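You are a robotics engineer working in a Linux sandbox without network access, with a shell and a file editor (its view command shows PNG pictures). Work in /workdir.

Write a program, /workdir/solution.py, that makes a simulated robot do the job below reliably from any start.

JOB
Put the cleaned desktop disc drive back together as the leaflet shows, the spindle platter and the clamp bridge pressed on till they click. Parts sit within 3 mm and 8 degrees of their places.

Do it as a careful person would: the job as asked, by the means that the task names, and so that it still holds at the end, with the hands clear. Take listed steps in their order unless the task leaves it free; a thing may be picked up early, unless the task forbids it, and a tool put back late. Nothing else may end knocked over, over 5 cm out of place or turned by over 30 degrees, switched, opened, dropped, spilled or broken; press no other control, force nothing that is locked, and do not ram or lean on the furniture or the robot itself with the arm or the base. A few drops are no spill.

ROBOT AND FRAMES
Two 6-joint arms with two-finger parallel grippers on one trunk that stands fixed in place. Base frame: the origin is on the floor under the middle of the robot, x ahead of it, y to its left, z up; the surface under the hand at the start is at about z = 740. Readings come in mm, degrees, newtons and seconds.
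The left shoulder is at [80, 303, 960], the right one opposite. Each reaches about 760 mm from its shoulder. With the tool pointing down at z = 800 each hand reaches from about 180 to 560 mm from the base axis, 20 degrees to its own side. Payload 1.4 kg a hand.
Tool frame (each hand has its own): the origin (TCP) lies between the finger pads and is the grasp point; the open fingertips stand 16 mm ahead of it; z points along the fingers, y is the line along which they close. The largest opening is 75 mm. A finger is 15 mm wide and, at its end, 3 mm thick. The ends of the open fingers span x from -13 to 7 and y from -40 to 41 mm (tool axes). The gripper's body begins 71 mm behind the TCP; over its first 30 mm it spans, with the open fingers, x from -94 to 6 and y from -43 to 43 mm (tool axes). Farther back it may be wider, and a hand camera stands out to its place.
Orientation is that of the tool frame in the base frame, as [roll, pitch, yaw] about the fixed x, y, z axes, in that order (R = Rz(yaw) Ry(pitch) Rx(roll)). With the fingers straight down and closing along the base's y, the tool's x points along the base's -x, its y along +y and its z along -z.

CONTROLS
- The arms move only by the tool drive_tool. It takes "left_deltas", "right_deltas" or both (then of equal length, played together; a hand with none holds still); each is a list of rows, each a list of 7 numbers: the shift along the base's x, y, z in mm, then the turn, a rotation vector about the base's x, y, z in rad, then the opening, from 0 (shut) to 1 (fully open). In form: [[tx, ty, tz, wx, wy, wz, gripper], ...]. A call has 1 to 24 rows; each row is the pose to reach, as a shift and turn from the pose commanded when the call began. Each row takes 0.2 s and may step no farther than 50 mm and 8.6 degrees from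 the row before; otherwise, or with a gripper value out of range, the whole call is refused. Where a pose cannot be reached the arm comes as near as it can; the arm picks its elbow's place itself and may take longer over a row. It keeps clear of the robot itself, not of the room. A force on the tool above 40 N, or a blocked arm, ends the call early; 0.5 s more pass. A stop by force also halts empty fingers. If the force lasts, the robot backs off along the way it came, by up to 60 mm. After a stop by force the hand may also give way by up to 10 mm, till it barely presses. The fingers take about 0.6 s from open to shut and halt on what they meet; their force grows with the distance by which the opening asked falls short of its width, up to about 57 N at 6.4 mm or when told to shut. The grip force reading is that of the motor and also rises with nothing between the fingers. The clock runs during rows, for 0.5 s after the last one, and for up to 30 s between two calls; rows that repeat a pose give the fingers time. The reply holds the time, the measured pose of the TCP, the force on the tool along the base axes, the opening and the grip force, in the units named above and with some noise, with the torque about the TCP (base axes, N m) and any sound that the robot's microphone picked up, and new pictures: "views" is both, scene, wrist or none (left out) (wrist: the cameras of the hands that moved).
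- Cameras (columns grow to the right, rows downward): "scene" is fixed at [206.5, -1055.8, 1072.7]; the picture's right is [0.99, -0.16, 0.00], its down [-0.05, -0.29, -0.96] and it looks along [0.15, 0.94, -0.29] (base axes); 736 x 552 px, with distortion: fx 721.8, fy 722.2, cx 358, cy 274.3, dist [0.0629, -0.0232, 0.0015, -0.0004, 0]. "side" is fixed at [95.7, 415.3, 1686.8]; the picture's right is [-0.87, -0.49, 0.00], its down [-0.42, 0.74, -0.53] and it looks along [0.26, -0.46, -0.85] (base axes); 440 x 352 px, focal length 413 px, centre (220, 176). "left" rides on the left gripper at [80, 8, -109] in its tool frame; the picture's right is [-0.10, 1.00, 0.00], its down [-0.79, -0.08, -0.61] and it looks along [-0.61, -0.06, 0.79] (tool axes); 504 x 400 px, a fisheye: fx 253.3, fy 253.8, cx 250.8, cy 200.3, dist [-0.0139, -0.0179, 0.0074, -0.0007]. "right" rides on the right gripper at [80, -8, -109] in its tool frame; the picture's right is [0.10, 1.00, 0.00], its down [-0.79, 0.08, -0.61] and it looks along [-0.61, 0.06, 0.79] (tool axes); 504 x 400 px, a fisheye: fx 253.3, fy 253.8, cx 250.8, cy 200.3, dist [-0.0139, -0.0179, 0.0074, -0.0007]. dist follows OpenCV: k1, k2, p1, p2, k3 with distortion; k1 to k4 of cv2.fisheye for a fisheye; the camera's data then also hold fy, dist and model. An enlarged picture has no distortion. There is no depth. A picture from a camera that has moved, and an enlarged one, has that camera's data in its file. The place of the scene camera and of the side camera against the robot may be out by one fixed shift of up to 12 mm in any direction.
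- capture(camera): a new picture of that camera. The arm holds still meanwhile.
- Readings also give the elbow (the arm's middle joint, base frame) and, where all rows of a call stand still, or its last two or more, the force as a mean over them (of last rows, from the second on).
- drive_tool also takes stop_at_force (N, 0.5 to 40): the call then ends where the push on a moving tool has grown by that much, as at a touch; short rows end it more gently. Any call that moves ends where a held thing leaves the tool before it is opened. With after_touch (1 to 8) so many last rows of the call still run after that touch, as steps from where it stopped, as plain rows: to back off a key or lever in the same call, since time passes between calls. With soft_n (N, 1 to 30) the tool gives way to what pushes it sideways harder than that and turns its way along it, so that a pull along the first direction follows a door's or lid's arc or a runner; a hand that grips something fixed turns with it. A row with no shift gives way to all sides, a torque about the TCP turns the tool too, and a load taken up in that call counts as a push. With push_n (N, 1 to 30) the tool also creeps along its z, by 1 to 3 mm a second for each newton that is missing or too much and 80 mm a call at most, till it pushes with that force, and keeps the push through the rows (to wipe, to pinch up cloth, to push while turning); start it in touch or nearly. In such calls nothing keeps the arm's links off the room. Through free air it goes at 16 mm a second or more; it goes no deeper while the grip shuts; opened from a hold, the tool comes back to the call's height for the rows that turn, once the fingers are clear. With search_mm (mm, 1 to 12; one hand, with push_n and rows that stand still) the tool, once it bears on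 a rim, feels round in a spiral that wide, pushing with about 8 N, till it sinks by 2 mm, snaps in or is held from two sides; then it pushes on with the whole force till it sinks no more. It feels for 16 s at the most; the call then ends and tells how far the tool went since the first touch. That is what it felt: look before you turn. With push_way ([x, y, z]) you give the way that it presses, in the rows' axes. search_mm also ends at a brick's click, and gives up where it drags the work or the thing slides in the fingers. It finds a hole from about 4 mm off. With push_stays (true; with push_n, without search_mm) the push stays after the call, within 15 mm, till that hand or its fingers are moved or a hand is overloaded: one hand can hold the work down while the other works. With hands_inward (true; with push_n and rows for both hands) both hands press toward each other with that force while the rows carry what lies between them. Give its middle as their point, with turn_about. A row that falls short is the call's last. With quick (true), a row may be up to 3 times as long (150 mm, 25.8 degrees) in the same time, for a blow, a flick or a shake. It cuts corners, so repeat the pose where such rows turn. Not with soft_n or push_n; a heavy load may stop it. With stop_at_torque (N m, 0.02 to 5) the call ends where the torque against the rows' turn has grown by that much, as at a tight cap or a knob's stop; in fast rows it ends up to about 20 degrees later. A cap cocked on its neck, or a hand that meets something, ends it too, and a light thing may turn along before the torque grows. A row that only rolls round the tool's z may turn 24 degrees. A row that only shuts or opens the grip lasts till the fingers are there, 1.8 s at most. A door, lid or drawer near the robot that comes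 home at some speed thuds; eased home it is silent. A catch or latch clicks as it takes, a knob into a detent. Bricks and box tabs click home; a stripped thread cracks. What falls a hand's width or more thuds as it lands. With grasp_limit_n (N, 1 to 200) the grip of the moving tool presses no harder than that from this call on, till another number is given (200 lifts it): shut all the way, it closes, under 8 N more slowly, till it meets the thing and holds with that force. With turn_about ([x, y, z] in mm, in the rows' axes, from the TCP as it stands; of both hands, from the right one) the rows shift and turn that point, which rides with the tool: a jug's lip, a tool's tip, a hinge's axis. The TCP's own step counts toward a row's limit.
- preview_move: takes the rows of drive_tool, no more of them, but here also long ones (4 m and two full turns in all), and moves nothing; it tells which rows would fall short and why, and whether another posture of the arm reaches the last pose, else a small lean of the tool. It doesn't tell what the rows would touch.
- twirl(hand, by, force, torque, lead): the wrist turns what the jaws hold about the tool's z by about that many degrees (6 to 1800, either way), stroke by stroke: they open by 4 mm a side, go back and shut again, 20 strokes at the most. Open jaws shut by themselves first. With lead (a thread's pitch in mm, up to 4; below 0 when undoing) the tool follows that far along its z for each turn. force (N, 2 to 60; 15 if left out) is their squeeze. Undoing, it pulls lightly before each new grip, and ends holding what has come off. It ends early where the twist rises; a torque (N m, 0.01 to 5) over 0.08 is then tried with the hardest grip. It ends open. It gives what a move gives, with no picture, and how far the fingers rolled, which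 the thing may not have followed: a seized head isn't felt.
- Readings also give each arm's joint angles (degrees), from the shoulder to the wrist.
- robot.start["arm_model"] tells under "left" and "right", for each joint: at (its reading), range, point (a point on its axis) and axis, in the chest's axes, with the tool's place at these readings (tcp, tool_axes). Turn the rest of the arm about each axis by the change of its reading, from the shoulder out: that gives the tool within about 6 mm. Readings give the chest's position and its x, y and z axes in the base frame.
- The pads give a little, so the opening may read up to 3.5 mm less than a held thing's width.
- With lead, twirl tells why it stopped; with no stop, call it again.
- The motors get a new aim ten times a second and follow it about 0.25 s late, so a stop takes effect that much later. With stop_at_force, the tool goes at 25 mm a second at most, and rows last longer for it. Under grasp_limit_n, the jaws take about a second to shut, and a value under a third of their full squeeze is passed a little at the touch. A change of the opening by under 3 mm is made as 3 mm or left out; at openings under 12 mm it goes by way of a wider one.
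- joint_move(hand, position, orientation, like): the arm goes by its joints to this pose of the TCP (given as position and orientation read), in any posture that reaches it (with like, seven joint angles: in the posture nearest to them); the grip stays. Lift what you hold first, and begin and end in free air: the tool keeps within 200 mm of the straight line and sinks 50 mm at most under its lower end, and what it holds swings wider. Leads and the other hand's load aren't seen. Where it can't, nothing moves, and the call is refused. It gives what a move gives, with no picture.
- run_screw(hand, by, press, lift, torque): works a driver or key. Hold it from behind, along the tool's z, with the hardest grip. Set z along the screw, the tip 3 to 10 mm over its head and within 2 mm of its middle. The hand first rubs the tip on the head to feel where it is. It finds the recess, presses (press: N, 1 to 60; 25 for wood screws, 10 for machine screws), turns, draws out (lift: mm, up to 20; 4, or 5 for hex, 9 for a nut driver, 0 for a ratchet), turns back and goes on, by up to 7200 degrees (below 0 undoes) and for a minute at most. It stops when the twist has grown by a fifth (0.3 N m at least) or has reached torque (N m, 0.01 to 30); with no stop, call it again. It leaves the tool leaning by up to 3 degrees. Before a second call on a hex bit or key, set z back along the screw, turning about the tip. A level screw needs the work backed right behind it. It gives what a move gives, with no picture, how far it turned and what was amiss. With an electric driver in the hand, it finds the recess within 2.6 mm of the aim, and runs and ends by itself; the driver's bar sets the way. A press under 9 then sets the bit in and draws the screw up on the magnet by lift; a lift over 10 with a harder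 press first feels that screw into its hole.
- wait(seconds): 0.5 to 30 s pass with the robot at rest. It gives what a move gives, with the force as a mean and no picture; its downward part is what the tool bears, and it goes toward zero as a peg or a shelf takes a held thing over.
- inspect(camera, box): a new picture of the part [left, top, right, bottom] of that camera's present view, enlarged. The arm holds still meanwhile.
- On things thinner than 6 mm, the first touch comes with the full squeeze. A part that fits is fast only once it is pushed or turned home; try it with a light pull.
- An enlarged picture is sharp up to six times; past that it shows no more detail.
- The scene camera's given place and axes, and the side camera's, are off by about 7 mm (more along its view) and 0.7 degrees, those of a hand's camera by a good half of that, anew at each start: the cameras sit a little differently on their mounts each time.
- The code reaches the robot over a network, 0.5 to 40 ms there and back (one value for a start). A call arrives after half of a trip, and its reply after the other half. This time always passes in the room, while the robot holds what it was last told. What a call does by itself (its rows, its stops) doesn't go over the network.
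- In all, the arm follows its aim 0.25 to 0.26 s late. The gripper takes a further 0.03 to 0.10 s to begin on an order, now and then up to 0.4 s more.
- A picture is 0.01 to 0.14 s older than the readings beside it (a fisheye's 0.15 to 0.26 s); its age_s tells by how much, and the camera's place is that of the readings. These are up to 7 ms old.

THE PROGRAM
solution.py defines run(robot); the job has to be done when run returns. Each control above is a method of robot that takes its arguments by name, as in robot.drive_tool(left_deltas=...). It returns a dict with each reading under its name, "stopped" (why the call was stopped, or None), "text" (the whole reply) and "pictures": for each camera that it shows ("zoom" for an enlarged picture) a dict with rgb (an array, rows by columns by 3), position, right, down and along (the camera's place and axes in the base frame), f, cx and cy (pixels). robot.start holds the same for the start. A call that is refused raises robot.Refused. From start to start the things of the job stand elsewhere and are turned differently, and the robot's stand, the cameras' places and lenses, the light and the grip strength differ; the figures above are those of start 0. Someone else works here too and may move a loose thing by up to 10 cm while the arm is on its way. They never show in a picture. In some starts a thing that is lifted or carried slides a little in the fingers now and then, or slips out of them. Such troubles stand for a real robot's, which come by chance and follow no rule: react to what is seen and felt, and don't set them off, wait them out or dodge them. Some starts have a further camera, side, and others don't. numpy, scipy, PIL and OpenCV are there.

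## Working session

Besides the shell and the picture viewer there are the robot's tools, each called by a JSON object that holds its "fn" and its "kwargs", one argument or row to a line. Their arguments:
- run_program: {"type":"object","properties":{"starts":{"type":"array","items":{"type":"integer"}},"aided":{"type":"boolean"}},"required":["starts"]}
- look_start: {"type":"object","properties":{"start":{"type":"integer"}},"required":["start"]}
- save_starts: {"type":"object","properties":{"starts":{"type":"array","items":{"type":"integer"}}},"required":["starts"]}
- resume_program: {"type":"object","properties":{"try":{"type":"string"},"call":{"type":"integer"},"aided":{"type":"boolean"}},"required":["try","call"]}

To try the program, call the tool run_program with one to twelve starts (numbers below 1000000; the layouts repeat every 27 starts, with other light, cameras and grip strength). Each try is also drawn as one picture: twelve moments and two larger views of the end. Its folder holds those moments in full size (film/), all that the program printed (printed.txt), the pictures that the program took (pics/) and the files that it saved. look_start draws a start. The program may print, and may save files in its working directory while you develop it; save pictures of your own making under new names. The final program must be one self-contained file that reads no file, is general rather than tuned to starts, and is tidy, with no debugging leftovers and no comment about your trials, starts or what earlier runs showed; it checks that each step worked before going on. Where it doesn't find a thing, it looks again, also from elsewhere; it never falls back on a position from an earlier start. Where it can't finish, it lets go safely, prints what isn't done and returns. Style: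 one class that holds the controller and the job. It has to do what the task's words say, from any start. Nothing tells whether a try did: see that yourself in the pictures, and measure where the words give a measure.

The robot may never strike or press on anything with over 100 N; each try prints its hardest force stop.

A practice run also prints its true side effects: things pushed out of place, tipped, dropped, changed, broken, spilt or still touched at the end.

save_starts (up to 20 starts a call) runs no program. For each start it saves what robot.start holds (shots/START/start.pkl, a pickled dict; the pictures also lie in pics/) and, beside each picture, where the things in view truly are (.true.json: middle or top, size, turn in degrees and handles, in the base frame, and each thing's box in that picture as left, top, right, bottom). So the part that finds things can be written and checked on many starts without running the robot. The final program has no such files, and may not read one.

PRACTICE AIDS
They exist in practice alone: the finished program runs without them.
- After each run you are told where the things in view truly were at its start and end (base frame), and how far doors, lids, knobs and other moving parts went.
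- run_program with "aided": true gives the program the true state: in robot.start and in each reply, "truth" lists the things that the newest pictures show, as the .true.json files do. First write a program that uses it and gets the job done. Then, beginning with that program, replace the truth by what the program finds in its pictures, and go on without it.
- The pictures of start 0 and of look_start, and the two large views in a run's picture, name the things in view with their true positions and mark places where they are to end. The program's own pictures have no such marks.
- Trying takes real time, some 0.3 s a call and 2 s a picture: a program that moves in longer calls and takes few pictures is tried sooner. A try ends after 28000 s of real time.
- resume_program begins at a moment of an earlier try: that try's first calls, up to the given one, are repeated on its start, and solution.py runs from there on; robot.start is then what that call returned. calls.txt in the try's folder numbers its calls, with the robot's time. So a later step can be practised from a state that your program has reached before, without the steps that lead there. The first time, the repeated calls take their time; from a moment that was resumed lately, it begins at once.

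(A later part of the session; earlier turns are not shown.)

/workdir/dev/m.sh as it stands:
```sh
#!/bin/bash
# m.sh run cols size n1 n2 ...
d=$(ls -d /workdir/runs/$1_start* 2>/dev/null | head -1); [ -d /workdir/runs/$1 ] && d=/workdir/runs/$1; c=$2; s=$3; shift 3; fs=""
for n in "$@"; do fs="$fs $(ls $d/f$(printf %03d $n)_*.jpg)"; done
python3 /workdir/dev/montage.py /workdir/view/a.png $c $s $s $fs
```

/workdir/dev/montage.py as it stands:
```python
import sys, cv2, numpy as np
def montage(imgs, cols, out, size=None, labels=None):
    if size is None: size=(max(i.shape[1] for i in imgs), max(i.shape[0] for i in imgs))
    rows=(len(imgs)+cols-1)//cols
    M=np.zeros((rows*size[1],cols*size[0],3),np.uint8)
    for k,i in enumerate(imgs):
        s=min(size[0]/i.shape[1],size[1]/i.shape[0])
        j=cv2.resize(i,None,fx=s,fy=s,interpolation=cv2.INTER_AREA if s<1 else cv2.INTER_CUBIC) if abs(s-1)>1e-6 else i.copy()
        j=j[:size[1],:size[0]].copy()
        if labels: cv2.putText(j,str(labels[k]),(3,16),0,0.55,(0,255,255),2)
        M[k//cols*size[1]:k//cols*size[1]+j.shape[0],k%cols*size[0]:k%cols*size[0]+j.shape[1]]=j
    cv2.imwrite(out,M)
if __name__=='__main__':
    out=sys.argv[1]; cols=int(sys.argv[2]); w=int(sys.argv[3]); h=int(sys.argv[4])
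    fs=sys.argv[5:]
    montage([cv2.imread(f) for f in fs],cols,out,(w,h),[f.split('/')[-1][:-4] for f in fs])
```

{"fn": "run_program", "kwargs": {
  "starts": [82,71,72,73,74,76,77,78,79,64,65,66],
  "aided": true
}}

```text
start 82: the program ran to its end; ended at 836 s after 822 calls; force stops 0; side effects: none; picture: runs/037_start82/film.png
truly, at the start (base frame, mm): drive chassis middle [585.0, -37.0, 762.0], turned 173.0 degrees; controller board middle [475.0, -360.0, 753.0], turned -107.0 degrees; rubber damper middle [465.0, -58.0, 744.0], turned 169.0 degrees; rubber damper middle [450.0, -288.0, 744.0], turned -173.0 degrees; rubber damper middle [495.0, -465.0, 745.0], turned 114.0 degrees; rubber damper middle [611.0, -176.0, 744.0], turned -84.0 degrees; motor deck middle [514.0, -496.0, 754.0], turned 107.0 degrees; laser pickup middle [425.0, -188.0, 745.0], turned 105.0 degrees; large gear middle [392.0, -4.0, 747.0], turned -38.0 degrees; small gear middle [387.0, -481.0, 747.0], turned -54.0 degrees; medium gear middle [348.0, -207.0, 747.0], turned 116.0 degrees; disc loader middle [552.0, 180.0, 756.0], turned -89.0 degrees; clamp disc middle [429.0, 163.0, 746.0], turned 166.0 degrees; spindle platter middle [744.0, -285.0, 745.0], turned 61.0 degrees; clamp bridge middle [451.0, 320.0, 753.0], turned -18.0 degrees; antistatic pad middle [451.0, 320.0, 744.0], turned -108.0 degrees
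truly, at the end (base frame, mm): drive chassis middle [412.0, -26.0, 762.0], turned 179.0 degrees; controller board middle [412.0, -46.0, 748.0], turned 179.0 degrees; rubber damper middle [449.0, -89.0, 748.0], turned -128.0 degrees; rubber damper middle [373.0, -87.0, 748.0], turned -105.0 degrees; rubber damper middle [375.0, -3.0, 748.0], turned -150.0 degrees; motor deck middle [412.0, -45.0, 761.0], turned 178.0 degrees; laser pickup middle [411.0, -64.0, 760.0], turned 178.0 degrees; large gear middle [446.0, 31.0, 751.0], turned -76.0 degrees; small gear middle [416.0, 31.0, 751.0], turned -36.0 degrees; medium gear middle [390.0, 32.0, 751.0], turned 80.0 degrees; disc loader middle [413.0, -22.0, 769.0], turned 179.0 degrees; clamp disc middle [413.0, -19.0, 781.0], turned 81.0 degrees; spindle platter middle [413.0, -18.0, 768.0], turned 59.0 degrees; clamp bridge middle [413.0, -18.0, 781.0], turned -2.0 degrees; antistatic pad middle [451.0, 320.0, 744.0], turned -108.0 degrees; antistatic pad middle [475.0, -360.0, 744.0], turned -107.0 degrees
f240 Setback: the deck has slipped out of the fingers.
f486 The drive is assembled.
moves 20 plunges 15 real 1575 cpu 148

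start 71: the program ran to its end; ended at 750 s after 718 calls; force stops 0; side effects: none; picture: runs/037_start71/film.png
truly, at the start (base frame, mm): drive chassis middle [593.0, 71.0, 762.0], turned -102.0 degrees; controller board middle [476.0, -304.0, 753.0], turned -66.0 degrees; rubber damper middle [658.0, -305.0, 744.0], turned -166.0 degrees; rubber damper middle [580.0, -229.0, 744.0], turned 38.0 degrees; rubber damper middle [538.0, -266.0, 744.0], turned -22.0 degrees; rubber damper middle [382.0, -17.0, 744.0], turned -15.0 degrees; motor deck middle [478.0, -118.0, 758.0], turned 61.0 degrees; laser pickup middle [391.0, -252.0, 745.0], turned 146.0 degrees; large gear middle [436.0, 9.0, 747.0], turned -164.0 degrees; small gear middle [646.0, -215.0, 747.0], turned -175.0 degrees; medium gear middle [390.0, -402.0, 747.0], turned -34.0 degrees; disc loader middle [589.0, 272.0, 756.0], turned -89.0 degrees; clamp disc middle [360.0, 76.0, 746.0], turned -153.0 degrees; spindle platter middle [349.0, -125.0, 745.0], turned -87.0 degrees; clamp bridge middle [447.0, 404.0, 753.0], turned 21.0 degrees; antistatic pad middle [447.0, 404.0, 744.0], turned -69.0 degrees
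truly, at the end (base frame, mm): drive chassis middle [486.0, -456.0, 762.0], turned 160.0 degrees; controller board middle [479.0, -475.0, 748.0], turned 160.0 degrees; rubber damper middle [529.0, -448.0, 748.0], turned 10.0 degrees; rubber damper middle [429.0, -501.0, 748.0], turned -80.0 degrees; rubber damper middle [500.0, -527.0, 748.0], turned -94.0 degrees; motor deck middle [480.0, -474.0, 761.0], turned 160.0 degrees; laser pickup middle [473.0, -491.0, 760.0], turned 160.0 degrees; large gear middle [536.0, -413.0, 751.0], turned 140.0 degrees; small gear middle [508.0, -403.0, 751.0], turned -108.0 degrees; medium gear middle [483.0, -393.0, 751.0], turned -89.0 degrees; disc loader middle [487.0, -452.0, 769.0], turned 160.0 degrees; clamp disc middle [489.0, -448.0, 781.0], turned 115.0 degrees; spindle platter middle [489.0, -449.0, 768.0], turned -142.0 degrees; clamp bridge middle [489.0, -448.0, 781.0], turned -20.0 degrees; antistatic pad middle [447.0, 404.0, 744.0], turned -69.0 degrees; antistatic pad middle [476.0, -304.0, 744.0], turned -66.0 degrees
truly, parts that move: flat return box lid flap turns from 90 (shut) to 0 (open) degrees: 0 at the start, 0 to 0 on the way, 0 at the end
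f171 Setback: the damper has slid in the fingers.
f211 Setback: the red gear is not where it should be.
f405 The drive is assembled.
moves 20 plunges 16 real 1422 cpu 105

start 72: the program ran to its end; ended at 788 s after 726 calls; force stops 0; side effects: none; picture: runs/037_start72/film.png
truly, at the start (base frame, mm): drive chassis middle [560.0, -84.0, 762.0], turned -111.0 degrees; controller board middle [698.0, -388.0, 753.0], turned -54.0 degrees; rubber damper middle [424.0, -233.0, 744.0], turned -110.0 degrees; rubber damper middle [360.0, -148.0, 744.0], turned -101.0 degrees; rubber damper middle [448.0, -459.0, 744.0], turned -149.0 degrees; rubber damper middle [543.0, -352.0, 744.0], turned -75.0 degrees; motor deck middle [426.0, -351.0, 748.0], turned 84.0 degrees; laser pickup middle [369.0, -535.0, 745.0], turned 120.0 degrees; large gear middle [356.0, -82.0, 747.0], turned 127.0 degrees; small gear middle [408.0, -455.0, 747.0], turned 49.0 degrees; medium gear middle [499.0, -227.0, 747.0], turned -41.0 degrees; disc loader middle [497.0, 116.0, 756.0], turned -87.0 degrees; clamp disc middle [416.0, -112.0, 746.0], turned 83.0 degrees; spindle platter middle [526.0, -547.0, 745.0], turned -97.0 degrees; clamp bridge middle [519.0, 264.0, 753.0], turned 36.0 degrees; antistatic pad middle [501.0, 116.0, 747.0], turned -87.0 degrees
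truly, at the end (base frame, mm): drive chassis middle [454.0, -109.0, 762.0], turned -140.0 degrees; controller board middle [467.0, -124.0, 748.0], turned -140.0 degrees; motor deck middle [467.0, -123.0, 761.0], turned -140.0 degrees; laser pickup middle [478.0, -138.0, 760.0], turned -140.0 degrees; large gear middle [442.0, -43.0, 751.0], turned 144.0 degrees; small gear middle [419.0, -63.0, 751.0], turned 110.0 degrees; medium gear middle [399.0, -79.0, 751.0], turned -9.0 degrees; disc loader middle [451.0, -106.0, 769.0], turned -140.0 degrees; clamp disc middle [449.0, -103.0, 781.0], turned -9.0 degrees; spindle platter middle [450.0, -103.0, 768.0], turned 2.0 degrees; clamp bridge middle [449.0, -103.0, 781.0], turned -140.0 degrees; antistatic pad middle [519.0, 264.0, 744.0], turned -54.0 degrees; antistatic pad middle [593.0, -285.0, 745.0], turned -90.0 degrees; antistatic pad middle [501.0, 116.0, 747.0], turned -87.0 degrees
truly, parts that move: flat return box lid flap turns from 90 (shut) to 0 (open) degrees: 0 at the start, 0 to 0 on the way, 0 at the end
f136 Setback: the damper has slid in the fingers.
f198 Setback: the yellow gear is not where it should be.
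f371 Setback: the bridge has slipped out of the fingers.
f429 The drive is assembled.
moves 23 plunges 14 real 1478 cpu 121

start 73: the program ran to its end; ended at 764 s after 681 calls; force stops 0; side effects: none; picture: runs/037_start73/film.png
truly, at the start (base frame, mm): drive chassis middle [443.0, 174.0, 762.0], turned -91.0 degrees; controller board middle [589.0, -149.0, 753.0], turned -61.0 degrees; rubber damper middle [555.0, 196.0, 744.0], turned 162.0 degrees; rubber damper middle [392.0, 49.0, 744.0], turned -128.0 degrees; rubber damper middle [694.0, -197.0, 744.0], turned 140.0 degrees; rubber damper middle [279.0, -43.0, 744.0], turned -102.0 degrees; motor deck middle [558.0, -3.0, 758.0], turned -47.0 degrees; laser pickup middle [416.0, -110.0, 745.0], turned 97.0 degrees; large gear middle [288.0, 245.0, 747.0], turned 178.0 degrees; small gear middle [537.0, -229.0, 747.0], turned 135.0 degrees; medium gear middle [346.0, -289.0, 747.0], turned 20.0 degrees; disc loader middle [427.0, 350.0, 756.0], turned -77.0 degrees; clamp disc middle [590.0, 334.0, 746.0], turned 31.0 degrees; spindle platter middle [300.0, -137.0, 745.0], turned -174.0 degrees; clamp bridge middle [530.0, 475.0, 753.0], turned 0.0 degrees; antistatic pad middle [431.0, 351.0, 747.0], turned -77.0 degrees
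truly, at the end (base frame, mm): drive chassis middle [414.0, 50.0, 762.0], turned -40.0 degrees; controller board middle [427.0, 65.0, 748.0], turned -40.0 degrees; rubber damper middle [371.0, 58.0, 748.0], turned -34.0 degrees; rubber damper middle [426.0, 122.0, 748.0], turned -51.0 degrees; motor deck middle [426.0, 64.0, 761.0], turned -41.0 degrees; laser pickup middle [436.0, 77.0, 760.0], turned -41.0 degrees; large gear middle [352.0, 26.0, 751.0], turned 162.0 degrees; small gear middle [374.0, 7.0, 751.0], turned 180.0 degrees; medium gear middle [395.0, -10.0, 751.0], turned 62.0 degrees; disc loader middle [412.0, 48.0, 769.0], turned -40.0 degrees; clamp disc middle [409.0, 44.0, 781.0], turned 172.0 degrees; spindle platter middle [408.0, 44.0, 768.0], turned 122.0 degrees; clamp bridge middle [409.0, 44.0, 781.0], turned -40.0 degrees; antistatic pad middle [431.0, 351.0, 747.0], turned -77.0 degrees; flat return box lid flap middle [468.0, -507.0, 741.0], turned to 0.0 degrees (shut 90.0, open 0.0); flat return box left lid wing middle [361.0, -597.0, 741.0], turned to 0.0 degrees (shut 90.0, open 0.0)
truly, parts that move: flat return box left lid wing turns from 90 (shut) to 0 (open) degrees: 0 at the start, 0 to 0 on the way, 0 at the end; flat return box lid flap turns from 90 (shut) to 0 (open) degrees: 0 at the start, 0 to 0 on the way, 0 at the end
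f384 The drive is assembled.
moves 19 plunges 14 real 1396 cpu 114

start 74: the program ran to its end; ended at 437 s after 447 calls; force stops 0; side effects: dd damper0 is still touched; picture: runs/037_start74/film.png
truly, at the start (base frame, mm): drive chassis middle [495.0, 79.0, 762.0], turned -83.0 degrees; controller board middle [562.0, -227.0, 753.0], turned -105.0 degrees; rubber damper middle [648.0, 58.0, 744.0], turned -160.0 degrees; rubber damper middle [286.0, -330.0, 744.0], turned 88.0 degrees; rubber damper middle [290.0, -235.0, 744.0], turned -113.0 degrees; rubber damper middle [391.0, -394.0, 744.0], turned -19.0 degrees; motor deck middle [420.0, -267.0, 748.0], turned 113.0 degrees; laser pickup middle [676.0, -231.0, 745.0], turned -16.0 degrees; large gear middle [362.0, -140.0, 747.0], turned -175.0 degrees; small gear middle [468.0, -375.0, 747.0], turned 76.0 degrees; medium gear middle [358.0, 91.0, 747.0], turned 49.0 degrees; disc loader middle [534.0, 247.0, 756.0], turned -92.0 degrees; clamp disc middle [307.0, 377.0, 746.0], turned -34.0 degrees; spindle platter middle [318.0, -75.0, 745.0], turned 88.0 degrees; clamp bridge middle [435.0, 430.0, 753.0], turned -1.0 degrees; antistatic pad middle [435.0, 430.0, 744.0], turned -91.0 degrees
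truly, at the end (base frame, mm): drive chassis middle [397.0, 1.0, 762.0], turned -141.0 degrees; controller board middle [409.0, -15.0, 748.0], turned -141.0 degrees; rubber damper middle [353.0, -6.0, 774.0], turned -136.0 degrees; rubber damper middle [412.0, 42.0, 748.0], turned -161.0 degrees; rubber damper middle [406.0, -71.0, 748.0], turned 10.0 degrees; rubber damper middle [465.0, -24.0, 748.0], turned 33.0 degrees; motor deck middle [420.0, -267.0, 748.0], turned 113.0 degrees; laser pickup middle [676.0, -231.0, 745.0], turned -16.0 degrees; large gear middle [275.0, -100.0, 747.0], turned 175.0 degrees; small gear middle [468.0, -375.0, 747.0], turned 76.0 degrees; medium gear middle [307.0, 132.0, 747.0], turned 48.0 degrees; disc loader middle [534.0, 247.0, 756.0], turned -92.0 degrees; clamp disc middle [307.0, 377.0, 746.0], turned -34.0 degrees; spindle platter middle [318.0, -75.0, 745.0], turned 88.0 degrees; clamp bridge middle [435.0, 430.0, 753.0], turned -1.0 degrees; antistatic pad middle [543.0, -135.0, 745.0], turned -90.0 degrees
truly, parts that move: flat return box lid flap turns from 90 (shut) to 0 (open) degrees: 0 at the start, 0 to 0 on the way, 0 at the end
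f103 Setback: the damper has slid in the fingers.
f225 Setback: the damper does not go in.
moves 10 plunges 12 real 878 cpu 75

start 76: the program ran to its end; ended at 702 s after 670 calls; force stops 0; side effects: none; picture: runs/037_start76/film.png
truly, at the start (base frame, mm): drive chassis middle [468.0, 136.0, 762.0], turned 87.0 degrees; controller board middle [516.0, -214.0, 753.0], turned -96.0 degrees; rubber damper middle [370.0, -136.0, 744.0], turned -147.0 degrees; rubber damper middle [603.0, -74.0, 744.0], turned 107.0 degrees; rubber damper middle [633.0, -67.0, 744.0], turned 88.0 degrees; rubber damper middle [299.0, 139.0, 744.0], turned 171.0 degrees; motor deck middle [387.0, -239.0, 748.0], turned -100.0 degrees; laser pickup middle [637.0, -284.0, 745.0], turned 24.0 degrees; large gear middle [305.0, 247.0, 747.0], turned -146.0 degrees; small gear middle [393.0, -30.0, 747.0], turned 76.0 degrees; medium gear middle [434.0, -67.0, 747.0], turned -179.0 degrees; disc loader middle [498.0, 302.0, 756.0], turned -95.0 degrees; clamp disc middle [310.0, 406.0, 746.0], turned 94.0 degrees; spindle platter middle [343.0, -52.0, 745.0], turned -86.0 degrees; clamp bridge middle [514.0, 466.0, 753.0], turned 11.0 degrees; antistatic pad middle [502.0, 302.0, 747.0], turned -95.0 degrees
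truly, at the end (base frame, mm): drive chassis middle [399.0, 87.0, 762.0], turned 0.0 degrees; controller board middle [399.0, 106.0, 748.0], turned 0.0 degrees; rubber damper middle [438.0, 149.0, 748.0], turned 170.0 degrees; motor deck middle [399.0, 106.0, 761.0], turned 0.0 degrees; laser pickup middle [399.0, 123.0, 760.0], turned -1.0 degrees; large gear middle [367.0, 29.0, 751.0], turned -143.0 degrees; small gear middle [397.0, 28.0, 751.0], turned 39.0 degrees; medium gear middle [423.0, 29.0, 751.0], turned -168.0 degrees; disc loader middle [399.0, 82.0, 769.0], turned 0.0 degrees; clamp disc middle [399.0, 78.0, 781.0], turned -15.0 degrees; spindle platter middle [399.0, 79.0, 768.0], turned -62.0 degrees; clamp bridge middle [399.0, 79.0, 781.0], turned 0.0 degrees; antistatic pad middle [502.0, 302.0, 747.0], turned -95.0 degrees; antistatic pad middle [514.0, 466.0, 744.0], turned -79.0 degrees; flat return box lid flap middle [468.0, -557.0, 741.0], turned to 0.0 degrees (shut 90.0, open 0.0); flat return box left lid wing middle [361.0, -647.0, 741.0], turned to 0.0 degrees (shut 90.0, open 0.0)
truly, parts that move: flat return box lid flap turns from 90 (shut) to 0 (open) degrees: 0 at the start, 0 to 0 on the way, 0 at the end; flat return box left lid wing turns from 90 (shut) to 0 (open) degrees: 0 at the start, 0 to 0 on the way, 0 at the end
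f360 Setback: the bridge has slipped out of the fingers.
f414 The drive is assembled.
moves 17 plunges 15 real 1312 cpu 103

start 77: the program ran to its end; ended at 718 s after 683 calls; force stops 0; side effects: none; picture: runs/037_start77/film.png
truly, at the start (base frame, mm): drive chassis middle [346.0, 173.0, 762.0], turned -94.0 degrees; controller board middle [576.0, -174.0, 753.0], turned -91.0 degrees; rubber damper middle [287.0, -71.0, 744.0], turned 110.0 degrees; rubber damper middle [349.0, 37.0, 744.0], turned 32.0 degrees; rubber damper middle [421.0, -213.0, 744.0], turned -28.0 degrees; rubber damper middle [360.0, -141.0, 744.0], turned -76.0 degrees; motor deck middle [521.0, -43.0, 756.0], turned -82.0 degrees; laser pickup middle [298.0, 22.0, 745.0], turned 123.0 degrees; large gear middle [521.0, 99.0, 747.0], turned 171.0 degrees; small gear middle [399.0, -129.0, 747.0], turned -111.0 degrees; medium gear middle [690.0, -172.0, 747.0], turned 99.0 degrees; disc loader middle [482.0, 346.0, 756.0], turned -94.0 degrees; clamp disc middle [502.0, 206.0, 746.0], turned -133.0 degrees; spindle platter middle [290.0, -286.0, 745.0], turned -38.0 degrees; clamp bridge middle [459.0, 515.0, 753.0], turned 19.0 degrees; flat return box left lid wing middle [361.0, -597.0, 741.0], turned to 0.0 degrees (shut 90.0, open 0.0)
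truly, at the end (base frame, mm): drive chassis middle [346.0, 173.0, 762.0], turned -94.0 degrees; controller board middle [367.0, 171.0, 748.0], turned -94.0 degrees; motor deck middle [366.0, 172.0, 761.0], turned -94.0 degrees; laser pickup middle [384.0, 170.0, 760.0], turned -94.0 degrees; large gear middle [291.0, 209.0, 751.0], turned 149.0 degrees; medium gear middle [287.0, 153.0, 751.0], turned 137.0 degrees; disc loader middle [342.0, 173.0, 769.0], turned -94.0 degrees; clamp disc middle [339.0, 173.0, 781.0], turned -142.0 degrees; spindle platter middle [339.0, 174.0, 768.0], turned 13.0 degrees; clamp bridge middle [338.0, 174.0, 781.0], turned -94.0 degrees; antistatic pad middle [486.0, 345.0, 747.0], turned -94.0 degrees; antistatic pad middle [459.0, 515.0, 744.0], turned -71.0 degrees; flat return box lid flap middle [468.0, -507.0, 741.0], turned to 0.0 degrees (shut 90.0, open 0.0); flat return box left lid wing middle [361.0, -597.0, 741.0], turned to 0.0 degrees (shut 90.0, open 0.0); flat return box lid middle [468.0, -601.0, 741.0], turned to 0.0 degrees (shut 90.0, open 0.0); flat return box left back ear middle [350.0, -699.0, 741.0], turned to 0.0 degrees (shut 90.0, open 0.0)
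truly, parts that move: flat return box left lid wing turns from 90 (shut) to 0 (open) degrees: 0 at the start, 0 to 0 on the way, 0 at the end; flat return box lid flap turns from 90 (shut) to 0 (open) degrees: 0 at the start, 0 to 0 on the way, 0 at the end; flat return box lid turns from 90 (shut) to 0 (open) degrees: 0 at the start, 0 to 0 on the way, 0 at the end; flat return box left back ear turns from 90 (shut) to 0 (open) degrees: 0 at the start, 0 to 0 on the way, 0 at the end
f356 Setback: the bridge has slipped out of the fingers.
f416 The drive is assembled.
moves 18 plunges 15 real 1351 cpu 108

start 78: the program ran to its end; ended at 702 s after 666 calls; force stops 1, the hardest at 40 N; side effects: none; picture: runs/037_start78/film.png
truly, at the start (base frame, mm): drive chassis middle [353.0, 172.0, 762.0], turned 96.0 degrees; controller board middle [595.0, -201.0, 753.0], turned -87.0 degrees; rubber damper middle [293.0, -225.0, 744.0], turned -85.0 degrees; rubber damper middle [504.0, 120.0, 744.0], turned 68.0 degrees; rubber damper middle [530.0, 86.0, 744.0], turned -107.0 degrees; rubber damper middle [290.0, -80.0, 744.0], turned -42.0 degrees; motor deck middle [543.0, -52.0, 758.0], turned 6.0 degrees; laser pickup middle [486.0, -241.0, 745.0], turned -67.0 degrees; large gear middle [369.0, -122.0, 747.0], turned 159.0 degrees; small gear middle [436.0, -221.0, 747.0], turned 96.0 degrees; medium gear middle [659.0, -149.0, 747.0], turned 101.0 degrees; disc loader middle [536.0, 360.0, 756.0], turned -101.0 degrees; clamp disc middle [522.0, 179.0, 746.0], turned -168.0 degrees; spindle platter middle [410.0, 21.0, 745.0], turned 131.0 degrees; clamp bridge middle [580.0, 517.0, 753.0], turned -8.0 degrees; flat return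 box left lid wing middle [361.0, -597.0, 741.0], turned to 0.0 degrees (shut 90.0, open 0.0)
truly, at the end (base frame, mm): drive chassis middle [356.0, 51.0, 762.0], turned 0.0 degrees; controller board middle [356.0, 71.0, 748.0], turned 0.0 degrees; motor deck middle [356.0, 71.0, 761.0], turned 0.0 degrees; laser pickup middle [356.0, 87.0, 760.0], turned 0.0 degrees; large gear middle [324.0, -7.0, 751.0], turned -165.0 degrees; medium gear middle [380.0, -7.0, 751.0], turned 137.0 degrees; disc loader middle [355.0, 48.0, 769.0], turned 0.0 degrees; clamp disc middle [356.0, 44.0, 781.0], turned -180.0 degrees; spindle platter middle [356.0, 44.0, 768.0], turned 143.0 degrees; clamp bridge middle [356.0, 43.0, 781.0], turned 0.0 degrees; flat return box lid flap middle [468.0, -507.0, 741.0], turned to 0.0 degrees (shut 90.0, open 0.0); flat return box left lid wing middle [361.0, -597.0, 741.0], turned to 0.0 degrees (shut 90.0, open 0.0); antistatic pad middle [540.0, 359.0, 747.0], turned -101.0 degrees; flat return box lid middle [468.0, -601.0, 741.0], turned to 0.0 degrees (shut 90.0, open 0.0); antistatic pad middle [580.0, 517.0, 744.0], turned -98.0 degrees; flat return box left back ear middle [350.0, -699.0, 741.0], turned to 0.0 degrees (shut 90.0, open 0.0)
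truly, parts that move: flat return box left lid wing turns from 90 (shut) to 0 (open) degrees: 0 at the start, 0 to 0 on the way, 0 at the end; flat return box lid flap turns from 90 (shut) to 0 (open) degrees: 0 at the start, 0 to 0 on the way, 0 at the end; flat return box lid turns from 90 (shut) to 0 (open) degrees: 0 at the start, 0 to 0 on the way, 0 at the end; flat return box left back ear turns from 90 (shut) to 0 (open) degrees: 0 at the start, 0 to 0 on the way, 0 at the end
f177 Setback: the right arm was stopped (stopped in row 7 (right hand): the arm was blocked; the commanded pose is 
f340 Setback: the bridge is not where it should be.
f400 The drive is assembled.
moves 19 plunges 14 real 1302 cpu 107

start 79: the program ran to its end; ended at 661 s after 630 calls; force stops 0; side effects: none; picture: runs/037_start79/film.png
truly, at the start (base frame, mm): drive chassis middle [515.0, -62.0, 762.0], turned 23.0 degrees; controller board middle [516.0, -409.0, 753.0], turned -91.0 degrees; rubber damper middle [375.0, -143.0, 744.0], turned 121.0 degrees; rubber damper middle [284.0, -30.0, 744.0], turned 19.0 degrees; rubber damper middle [416.0, -380.0, 744.0], turned -159.0 degrees; rubber damper middle [479.0, -355.0, 744.0], turned 35.0 degrees; motor deck middle [492.0, -267.0, 758.0], turned -94.0 degrees; laser pickup middle [509.0, -536.0, 745.0], turned -48.0 degrees; large gear middle [325.0, -345.0, 747.0], turned 115.0 degrees; small gear middle [352.0, -85.0, 747.0], turned 127.0 degrees; medium gear middle [358.0, -33.0, 747.0], turned -119.0 degrees; disc loader middle [473.0, 135.0, 756.0], turned -90.0 degrees; clamp disc middle [331.0, 27.0, 746.0], turned -112.0 degrees; spindle platter middle [318.0, -409.0, 745.0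], turned -116.0 degrees; clamp bridge middle [560.0, 284.0, 753.0], turned -34.0 degrees; antistatic pad middle [477.0, 135.0, 747.0], turned -90.0 degrees
truly, at the end (base frame, mm): drive chassis middle [515.0, -62.0, 762.0], turned 23.0 degrees; controller board middle [507.0, -44.0, 748.0], turned 23.0 degrees; rubber damper middle [488.0, -98.0, 748.0], turned 121.0 degrees; rubber damper middle [525.0, 9.0, 748.0], turned -7.0 degrees; rubber damper middle [559.0, -68.0, 748.0], turned -112.0 degrees; rubber damper middle [455.0, -20.0, 748.0], turned 68.0 degrees; motor deck middle [507.0, -45.0, 761.0], turned 23.0 degrees; laser pickup middle [499.0, -28.0, 760.0], turned 23.0 degrees; large gear middle [508.0, -128.0, 751.0], turned 144.0 degrees; small gear middle [535.0, -117.0, 751.0], turned 104.0 degrees; medium gear middle [559.0, -107.0, 751.0], turned -144.0 degrees; disc loader middle [516.0, -67.0, 769.0], turned 23.0 degrees; clamp disc middle [517.0, -69.0, 781.0], turned 114.0 degrees; spindle platter middle [517.0, -70.0, 768.0], turned 40.0 degrees; clamp bridge middle [518.0, -70.0, 781.0], turned -157.0 degrees; antistatic pad middle [516.0, -409.0, 744.0], turned -91.0 degrees
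f378 The drive is assembled.
moves 16 plunges 14 real 1248 cpu 93

start 64: the program ran to its end; ended at 768 s after 765 calls; force stops 0; side effects: none; picture: runs/037_start64/film.png
truly, at the start (base frame, mm): drive chassis middle [557.0, -45.0, 762.0], turned 1.0 degrees; controller board middle [704.0, -209.0, 753.0], turned -87.0 degrees; rubber damper middle [377.0, -257.0, 744.0], turned -177.0 degrees; rubber damper middle [533.0, -381.0, 744.0], turned 112.0 degrees; rubber damper middle [472.0, -271.0, 744.0], turned -8.0 degrees; rubber damper middle [528.0, -291.0, 744.0], turned -102.0 degrees; motor deck middle [432.0, -353.0, 756.0], turned -76.0 degrees; laser pickup middle [444.0, -329.0, 745.0], turned 144.0 degrees; large gear middle [687.0, 38.0, 747.0], turned -9.0 degrees; small gear middle [488.0, -233.0, 747.0], turned 169.0 degrees; medium gear middle [361.0, -45.0, 747.0], turned 34.0 degrees; disc loader middle [502.0, 185.0, 756.0], turned -83.0 degrees; clamp disc middle [368.0, 162.0, 746.0], turned 71.0 degrees; spindle platter middle [391.0, -183.0, 745.0], turned -135.0 degrees; clamp bridge middle [547.0, 366.0, 753.0], turned 21.0 degrees; antistatic pad middle [547.0, 366.0, 744.0], turned -69.0 degrees
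truly, at the end (base frame, mm): drive chassis middle [413.0, -47.0, 762.0], turned -80.0 degrees; controller board middle [433.0, -43.0, 748.0], turned -80.0 degrees; rubber damper middle [481.0, -74.0, 748.0], turned -75.0 degrees; rubber damper middle [385.0, -13.0, 748.0], turned 12.0 degrees; rubber damper middle [468.0, 1.0, 748.0], turned 91.0 degrees; rubber damper middle [397.0, -88.0, 748.0], turned -40.0 degrees; motor deck middle [432.0, -44.0, 761.0], turned -81.0 degrees; laser pickup middle [450.0, -41.0, 760.0], turned -81.0 degrees; large gear middle [350.0, -25.0, 751.0], turned -49.0 degrees; small gear middle [355.0, -55.0, 751.0], turned -139.0 degrees; medium gear middle [360.0, -81.0, 751.0], turned 28.0 degrees; disc loader middle [409.0, -48.0, 769.0], turned -80.0 degrees; clamp disc middle [404.0, -48.0, 781.0], turned 87.0 degrees; spindle platter middle [405.0, -48.0, 768.0], turned -118.0 degrees; clamp bridge middle [405.0, -48.0, 781.0], turned -80.0 degrees; antistatic pad middle [548.0, 365.0, 744.0], turned -69.0 degrees
truly, parts that move: flat return box lid flap turns from 90 (shut) to 0 (open) degrees: 0 at the start, 0 to 0 on the way, 0 at the end
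f238 Setback: the damper is not where it should be.
f476 The drive is assembled.
moves 19 plunges 14 real 1472 cpu 149

start 65: the program ran to its end; ended at 853 s after 767 calls; force stops 0; side effects: none; picture: runs/037_start65/film.png
truly, at the start (base frame, mm): drive chassis middle [622.0, 77.0, 762.0], turned -100.0 degrees; controller board middle [671.0, -299.0, 753.0], turned -102.0 degrees; rubber damper middle [656.0, -75.0, 744.0], turned -40.0 degrees; rubber damper middle [381.0, -24.0, 744.0], turned -68.0 degrees; rubber damper middle [525.0, -273.0, 745.0], turned 46.0 degrees; rubber damper middle [384.0, -247.0, 744.0], turned 7.0 degrees; motor deck middle [496.0, -221.0, 753.0], turned 53.0 degrees; laser pickup middle [629.0, -379.0, 745.0], turned 70.0 degrees; large gear middle [534.0, -73.0, 747.0], turned 67.0 degrees; small gear middle [432.0, -346.0, 747.0], turned 156.0 degrees; medium gear middle [470.0, -43.0, 747.0], turned 124.0 degrees; disc loader middle [578.0, 265.0, 756.0], turned -98.0 degrees; clamp disc middle [478.0, 117.0, 746.0], turned -72.0 degrees; spindle platter middle [422.0, 15.0, 745.0], turned 101.0 degrees; clamp bridge middle [580.0, 399.0, 753.0], turned -13.0 degrees; flat return box left lid wing middle [460.0, -697.0, 741.0], turned to 0.0 degrees (shut 90.0, open 0.0)
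truly, at the end (base frame, mm): drive chassis middle [468.0, -445.0, 762.0], turned 99.0 degrees; controller board middle [449.0, -448.0, 748.0], turned 99.0 degrees; motor deck middle [450.0, -448.0, 761.0], turned 99.0 degrees; laser pickup middle [431.0, -451.0, 760.0], turned 99.0 degrees; small gear middle [526.0, -437.0, 751.0], turned 170.0 degrees; disc loader middle [473.0, -443.0, 769.0], turned 99.0 degrees; clamp disc middle [477.0, -444.0, 781.0], turned -92.0 degrees; spindle platter middle [476.0, -443.0, 768.0], turned 102.0 degrees; clamp bridge middle [476.0, -443.0, 781.0], turned -81.0 degrees; antistatic pad middle [579.0, 399.0, 744.0], turned -103.0 degrees; antistatic pad middle [582.0, 265.0, 747.0], turned -98.0 degrees; flat return box left lid wing middle [460.0, -697.0, 741.0], turned to 0.0 degrees (shut 90.0, open 0.0); flat return box lid flap middle [568.0, -607.0, 741.0], turned to 0.0 degrees (shut 90.0, open 0.0)
truly, parts that move: flat return box left lid wing turns from 90 (shut) to 0 (open) degrees: 0 at the start, 0 to 0 on the way, 0 at the end; flat return box lid flap turns from 90 (shut) to 0 (open) degrees: 0 at the start, 0 to 0 on the way, 0 at the end
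f089 Setback: the board is not where it should be.
f092 Setback: the board is not where it should be.
f118 Setback: the damper has slid in the fingers.
f122 Setback: the damper is not where it should be.
f362 Setback: the bridge is not where it should be.
f430 The drive is assembled.
moves 27 plunges 14 real 1463 cpu 121

start 66: the program ran to its end; ended at 667 s after 666 calls; force stops 0; side effects: none; picture: runs/037_start66/film.png
truly, at the start (base frame, mm): drive chassis middle [503.0, -99.0, 762.0], turned -92.0 degrees; controller board middle [627.0, -313.0, 753.0], turned -93.0 degrees; rubber damper middle [464.0, -401.0, 744.0], turned 28.0 degrees; rubber damper middle [623.0, -190.0, 744.0], turned 57.0 degrees; rubber damper middle [618.0, -240.0, 744.0], turned -133.0 degrees; rubber damper middle [313.0, -371.0, 744.0], turned 28.0 degrees; motor deck middle [507.0, -274.0, 758.0], turned 106.0 degrees; laser pickup middle [384.0, -538.0, 745.0], turned -40.0 degrees; large gear middle [350.0, -299.0, 747.0], turned -123.0 degrees; small gear middle [567.0, -502.0, 747.0], turned -166.0 degrees; medium gear middle [287.0, -196.0, 747.0], turned 168.0 degrees; disc loader middle [352.0, 93.0, 746.0], turned 178.0 degrees; clamp disc middle [373.0, -36.0, 746.0], turned 55.0 degrees; spindle platter middle [365.0, -442.0, 745.0], turned -119.0 degrees; clamp bridge middle [438.0, 275.0, 753.0], turned -8.0 degrees; antistatic pad middle [498.0, -294.0, 745.0], turned -105.0 degrees
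truly, at the end (base frame, mm): drive chassis middle [394.0, -156.0, 762.0], turned -160.0 degrees; controller board middle [401.0, -175.0, 748.0], turned -160.0 degrees; rubber damper middle [451.0, -201.0, 748.0], turned 53.0 degrees; motor deck middle [401.0, -174.0, 761.0], turned -160.0 degrees; laser pickup middle [407.0, -191.0, 760.0], turned -160.0 degrees; large gear middle [405.0, -90.0, 751.0], turned -91.0 degrees; small gear middle [376.0, -101.0, 751.0], turned -123.0 degrees; medium gear middle [352.0, -110.0, 751.0], turned 164.0 degrees; disc loader middle [392.0, -152.0, 769.0], turned -160.0 degrees; clamp disc middle [391.0, -149.0, 781.0], turned 75.0 degrees; spindle platter middle [391.0, -148.0, 768.0], turned -64.0 degrees; clamp bridge middle [392.0, -149.0, 781.0], turned 20.0 degrees; antistatic pad middle [438.0, 276.0, 744.0], turned -97.0 degrees; antistatic pad middle [498.0, -294.0, 745.0], turned -105.0 degrees; antistatic pad middle [627.0, -313.0, 744.0], turned -93.0 degrees; antistatic pad middle [493.0, 100.0, 747.0], turned -90.0 degrees
f156 Setback: the damper is not where it should be.
f395 The drive is assembled.
moves 18 plunges 15 real 1295 cpu 100
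```

```bash
cd /workdir; n=$(grep -n "^==" runs/037_start74/log.txt | tail -1 | cut -d: -f1); grep -n "^==\|Setback" runs/037_start74/log.txt | cut -c1-120; tail -n +$n runs/037_start74/log.txt | grep -v "chassis m=\|board m=" | cut -c1-130 | head -90
```

```text
91:== yellow gear L0 w13 >(308,132,0) [2.2] t=58 real 223 call 92
100:== chassis L10 w14 >(398,0,-140) [0.1] t=90 real 262 call 110
109:== board R20 w26 SEAT [2.9] t=120 real 298 call 129
138:== damper R10 w13 SEAT [1.1] t=155 real 356 call 162
147:f103 Setback: the damper has slid in the fingers.
148:== damper R10 w13 >(452,-110,0) [3.0] t=174 real 385 call 175
152:== damper R10 w13 SEAT [1.1] t=185 real 403 call 183
187:== damper R-10 w13 SEAT [0.7] t=218 real 456 call 217
223:== damper R20 w13 SEAT [1.2] t=256 real 524 call 254
258:== damper L41 w13 >(470,88,0) [3.2] t=294 real 592 call 288
267:== damper L0 w13 SEAT [0.1] t=325 real 628 call 308
419:f225 Setback: the damper does not go in.
== damper L0 w13 SEAT [0.1] t=325 real 628 call 308
   f165 l damper m=0.96 n=181 s=0.8 [-0.7  1.1 -0.4] [-0.1  0.2  0. ]
   f166 l damper m=0.94 n=193 s=0.7 [ 0.2 -0.5 -0.5] [0.  0.1 0. ]
  shut w 9.2 F 13.2
   f167 l damper m=0.70 n=166 s=3.2 [-0.4 -0.1 -4.4] [-0.8  2.  -1. ]
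  picked w 9.2 F 13.8 [-2.7  1.  -1.4] [ 0.  -0.  -0.1]
   f170 l damper m=0.77 n=173 s=1.1 [ 0.7 -0.5 -1.5] [-1.7  2.7 -0.7]
   f171 l damper m=0.83 n=170 s=1.0 [ 0.9 -0.5 -1.8] [-1.3  2.3 -1.2]
  offset [  1.3  -1.1  25.2  -0.5  -0.8 167.2] [0.2, -0.3, -0.1]
  glide [1.1 0.7 8. ]
  glide [ 0.7 -1.1  6.2]
  glide [-1.4  0.8  1.9]
  glide [-0.8  0.4  1. ]
  glide [-0.8  0.3  0.7]
  glide [-0.9  0.3 -0.4]
  glide [-0.9  0.4 -0.7]
  glide [-0.9  0.4 -0.9]
  glide [-1.   0.5 -1. ]
   f174 l damper m=0.83 n=170 s=0.9 [ 0.9 -0.6 -1.9] [-1.7  2.3 -1.1]
  offset [  1.3  -1.   17.1  -0.5   0.2 166.9] [-1.7, 0.9, 2.8]
   f177 l damper m=0.79 n=171 s=0.9 [ 0.7 -0.4 -1.4] [-0.9  2.2 -0.5]
   f178 l damper m=0.80 n=170 s=0.9 [ 0.8 -0.3 -1.6] [0.6 1.3 0.1]
  offset [ -1.9   1.6  24.4   0.4  -0.3 167. ] [-0.3, 0.6, -0.3]
  glide [ 0.6 -1.4  6.5]
  glide [ 0.4 -0.8  4.9]
  glide [-0.1  0.3  1.9]
  glide [-0.   0.2  1.4]
  glide [-0.6  0.1 -0.2]
  glide [-0.6  0.1 -0.5]
  glide [-0.6  0.2 -0.8]
  glide [-0.6  0.1 -0.9]
  glide [-0.6  0.3 -1.1]
   f181 l damper m=0.85 n=171 s=1.0 [ 0.5 -0.5 -1.2] [-2.   2.3 -0.6]
  offset [  1.2  -0.9  16.6  -0.5   0.  166.9] [0.2, -0.2, 3.9]
   f184 l damper m=0.79 n=169 s=0.7 [ 0.6 -0.3 -1.2] [-0.1  1.4 -0.3]
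   f185 l damper m=0.79 n=171 s=0.5 [ 0.7 -0.4 -1.4] [-0.4  1.3 -0. ]
  offset [ -1.7  -2.5  23.2   0.7   0.2 167.2] [-0.7, 0.9, 0.7]
  glide [0.5 0.3 5.4]
  glide [0.5 0.8 4.2]
  glide [-0.5 -0.7  2.3]
  glide [ 0.7 -0.3  1.7]
  glide [ 0.5 -0.8 -0.6]
  glide [ 0.5 -0.8 -0.7]
  glide [ 0.7 -0.6 -1.5]
  glide [ 0.1 -0.3 -1.7]
  glide [ 0.2 -0.3 -1.5]
   f188 l damper m=0.86 n=173 s=0.7 [ 0.5 -0.4 -1.1] [-1.5  1.7 -0.5]
  offset [  1.2  -0.9  16.4  -0.2  -0.6 166.7] [-1.2, 1.3, 2.1]
   f191 l damper m=0.81 n=173 s=0.7 [ 0.6 -0.5 -1.3] [-1.2  1.4 -0.2]
   f192 l damper m=0.80 n=172 s=0.8 [ 0.3 -0.2 -0.7] [-0.6  1.6 -0.2]
  offset [ -2.7  -1.8  23.9   0.4   0.3 167. ] [-1.2, -0.2, 0.4]
  glide [-0.6  0.5  6.4]
  glide [-0.6  1.1  3.1]
  glide [ 0.5 -0.1  3.2]
  glide [ 0.3 -0.2  2.6]
  glide [ 0.2 -0.1  2.5]
  glide [-0.1 -0.4  2.1]
  glide [ 0.2 -0.4  2.3]
  glide [-0.1 -0.2  1.8]
  glide [-0.1 -0.2  1.6]
   f195 l damper m=0.79 n=173 s=0.7 [ 0.7 -0.5 -1.4] [-1.2  1.3 -0.1]
  offset [ -1.8  -0.1  20.   -0.2  -0.1 167. ] [0.1, 1.0, 5.7]
   f198 l damper m=0.81 n=172 s=0.6 [ 0.6 -0.3 -1.2] [-0.7  1.2 -0.1]
   f199 l damper m=0.79 n=172 s=0.5 [ 0.7 -0.3 -1.3] [-0.4  1.  -0.3]
  offset [  1.7  -0.5  21.1  -0.2   0.2 167.1] [0.5, 0.2, 0.4]
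  glide [0.8 0.9 3.9]
  glide [ 0.4 -0.1  4.2]
  glide [ 0.7 -0.5  2.3]
  glide [ 0.6 -0.5  2. ]
  glide [ 0.6 -0.4  1.8]
  glide [ 0.8 -0.5  1.7]
  glide [ 0.7 -0.5  1.4]
  glide [ 0.7 -0.5  1.3]
  glide [ 0.6 -0.5  1.1]
   f202 l damper m=0.80 n=170 s=1.0 [ 0.5 -0.2 -1. ] [-0.2  1.  -0.8]
  offset [  1.    1.6  19.8   0.1  -0.2 167. ] [-1.2, 1.6, 6.0]
   f205 l damper m=0.82 n=169 s=0.6 [ 0.6 -0.2 -1. ] [ 1.   0.7 -0.5]
   f206 l damper m=0.81 n=168 s=0.6 [ 0.6 -0.2 -1. ] [ 0.4  0.8 -0.4]
  offset [  0.5   0.3  21.9  -0.1   0.4 167. ] [0.7, 1.0, -0.1]
  glide [-1.   0.2  4.4]
  glide [-1.   0.2  2.7]
  glide [-0.4 -0.3  1.9]
  glide [-0.4 -0.3  1.5]
  glide [-0.5 -0.1  1.4]
  glide [-0.4 -0.1  1.3]
  glide [-0.4 -0.1  1. ]
  glide [-0.4 -0.1  0.8]
  glide [-0.4 -0.1  0.7]
   f209 l damper m=0.83 n=168 s=1.2 [ 0.4 -0.1 -0.8] [ 0.4  1.4 -0.4]
  offset [ -0.    1.5  19.5  -0.3   0.1 167. ] [-0.6, 0.6, 6.2]
```

```bash
cd /workdir; dev/m.sh 037_start74 3 420 166 167 171 174 101 103; sed -n 138,151p runs/037_start74/log.txt | cut -c1-130
```

```text
== damper R10 w13 SEAT [1.1] t=155 real 356 call 162
   f098 r damper m=0.95 n=155 s=0.8 [1.4 0.4 0.9] [0.  0.4 0. ]
   f099 r damper m=0.93 n=196 s=0.9 [-0.4 -0.1 -0.6] [-0.1  0.3  0. ]
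  shut w 8.7 F 19.4
   f100 r damper m=0.78 n=158 s=1.0 [-1.1  0.2  1.2] [-0.1  2.3  1.2]
  picked w 8.7 F 19.2 [0.7 0.4 1.7] [-0.2 -0.1  0. ]
   f101 r chassis m=0.85 n=468 s=1.0 [-0.4 -0.7  0.4] [-0.4  0.1  0. ]
   f102 r board m=0.99 n=294 s=1.7 [-0.1 -0.3  1.1] [-0.1 -1.1 -0.1]
   f103 r damper m=0.80 n=163 s=0.6 [-0.9 -0.6  0.9] [-0.1  1.6  0.5]
f103 Setback: the damper has slid in the fingers.
== damper R10 w13 >(452,-110,0) [3.0] t=174 real 385 call 175
   f104 r damper m=0.81 n=158 s=0.7 [-0.6 -0.3  0.5] [0.4 2.  0.2]
  bear 1 [-0.3, -0.4, 0.8] [-0.3  0.5  0.1]
   f105 r damper m=0.98 n=181 s=0.6 [-0.3  0.2 -0.3] [ 0.1  0.2 -0. ]
```

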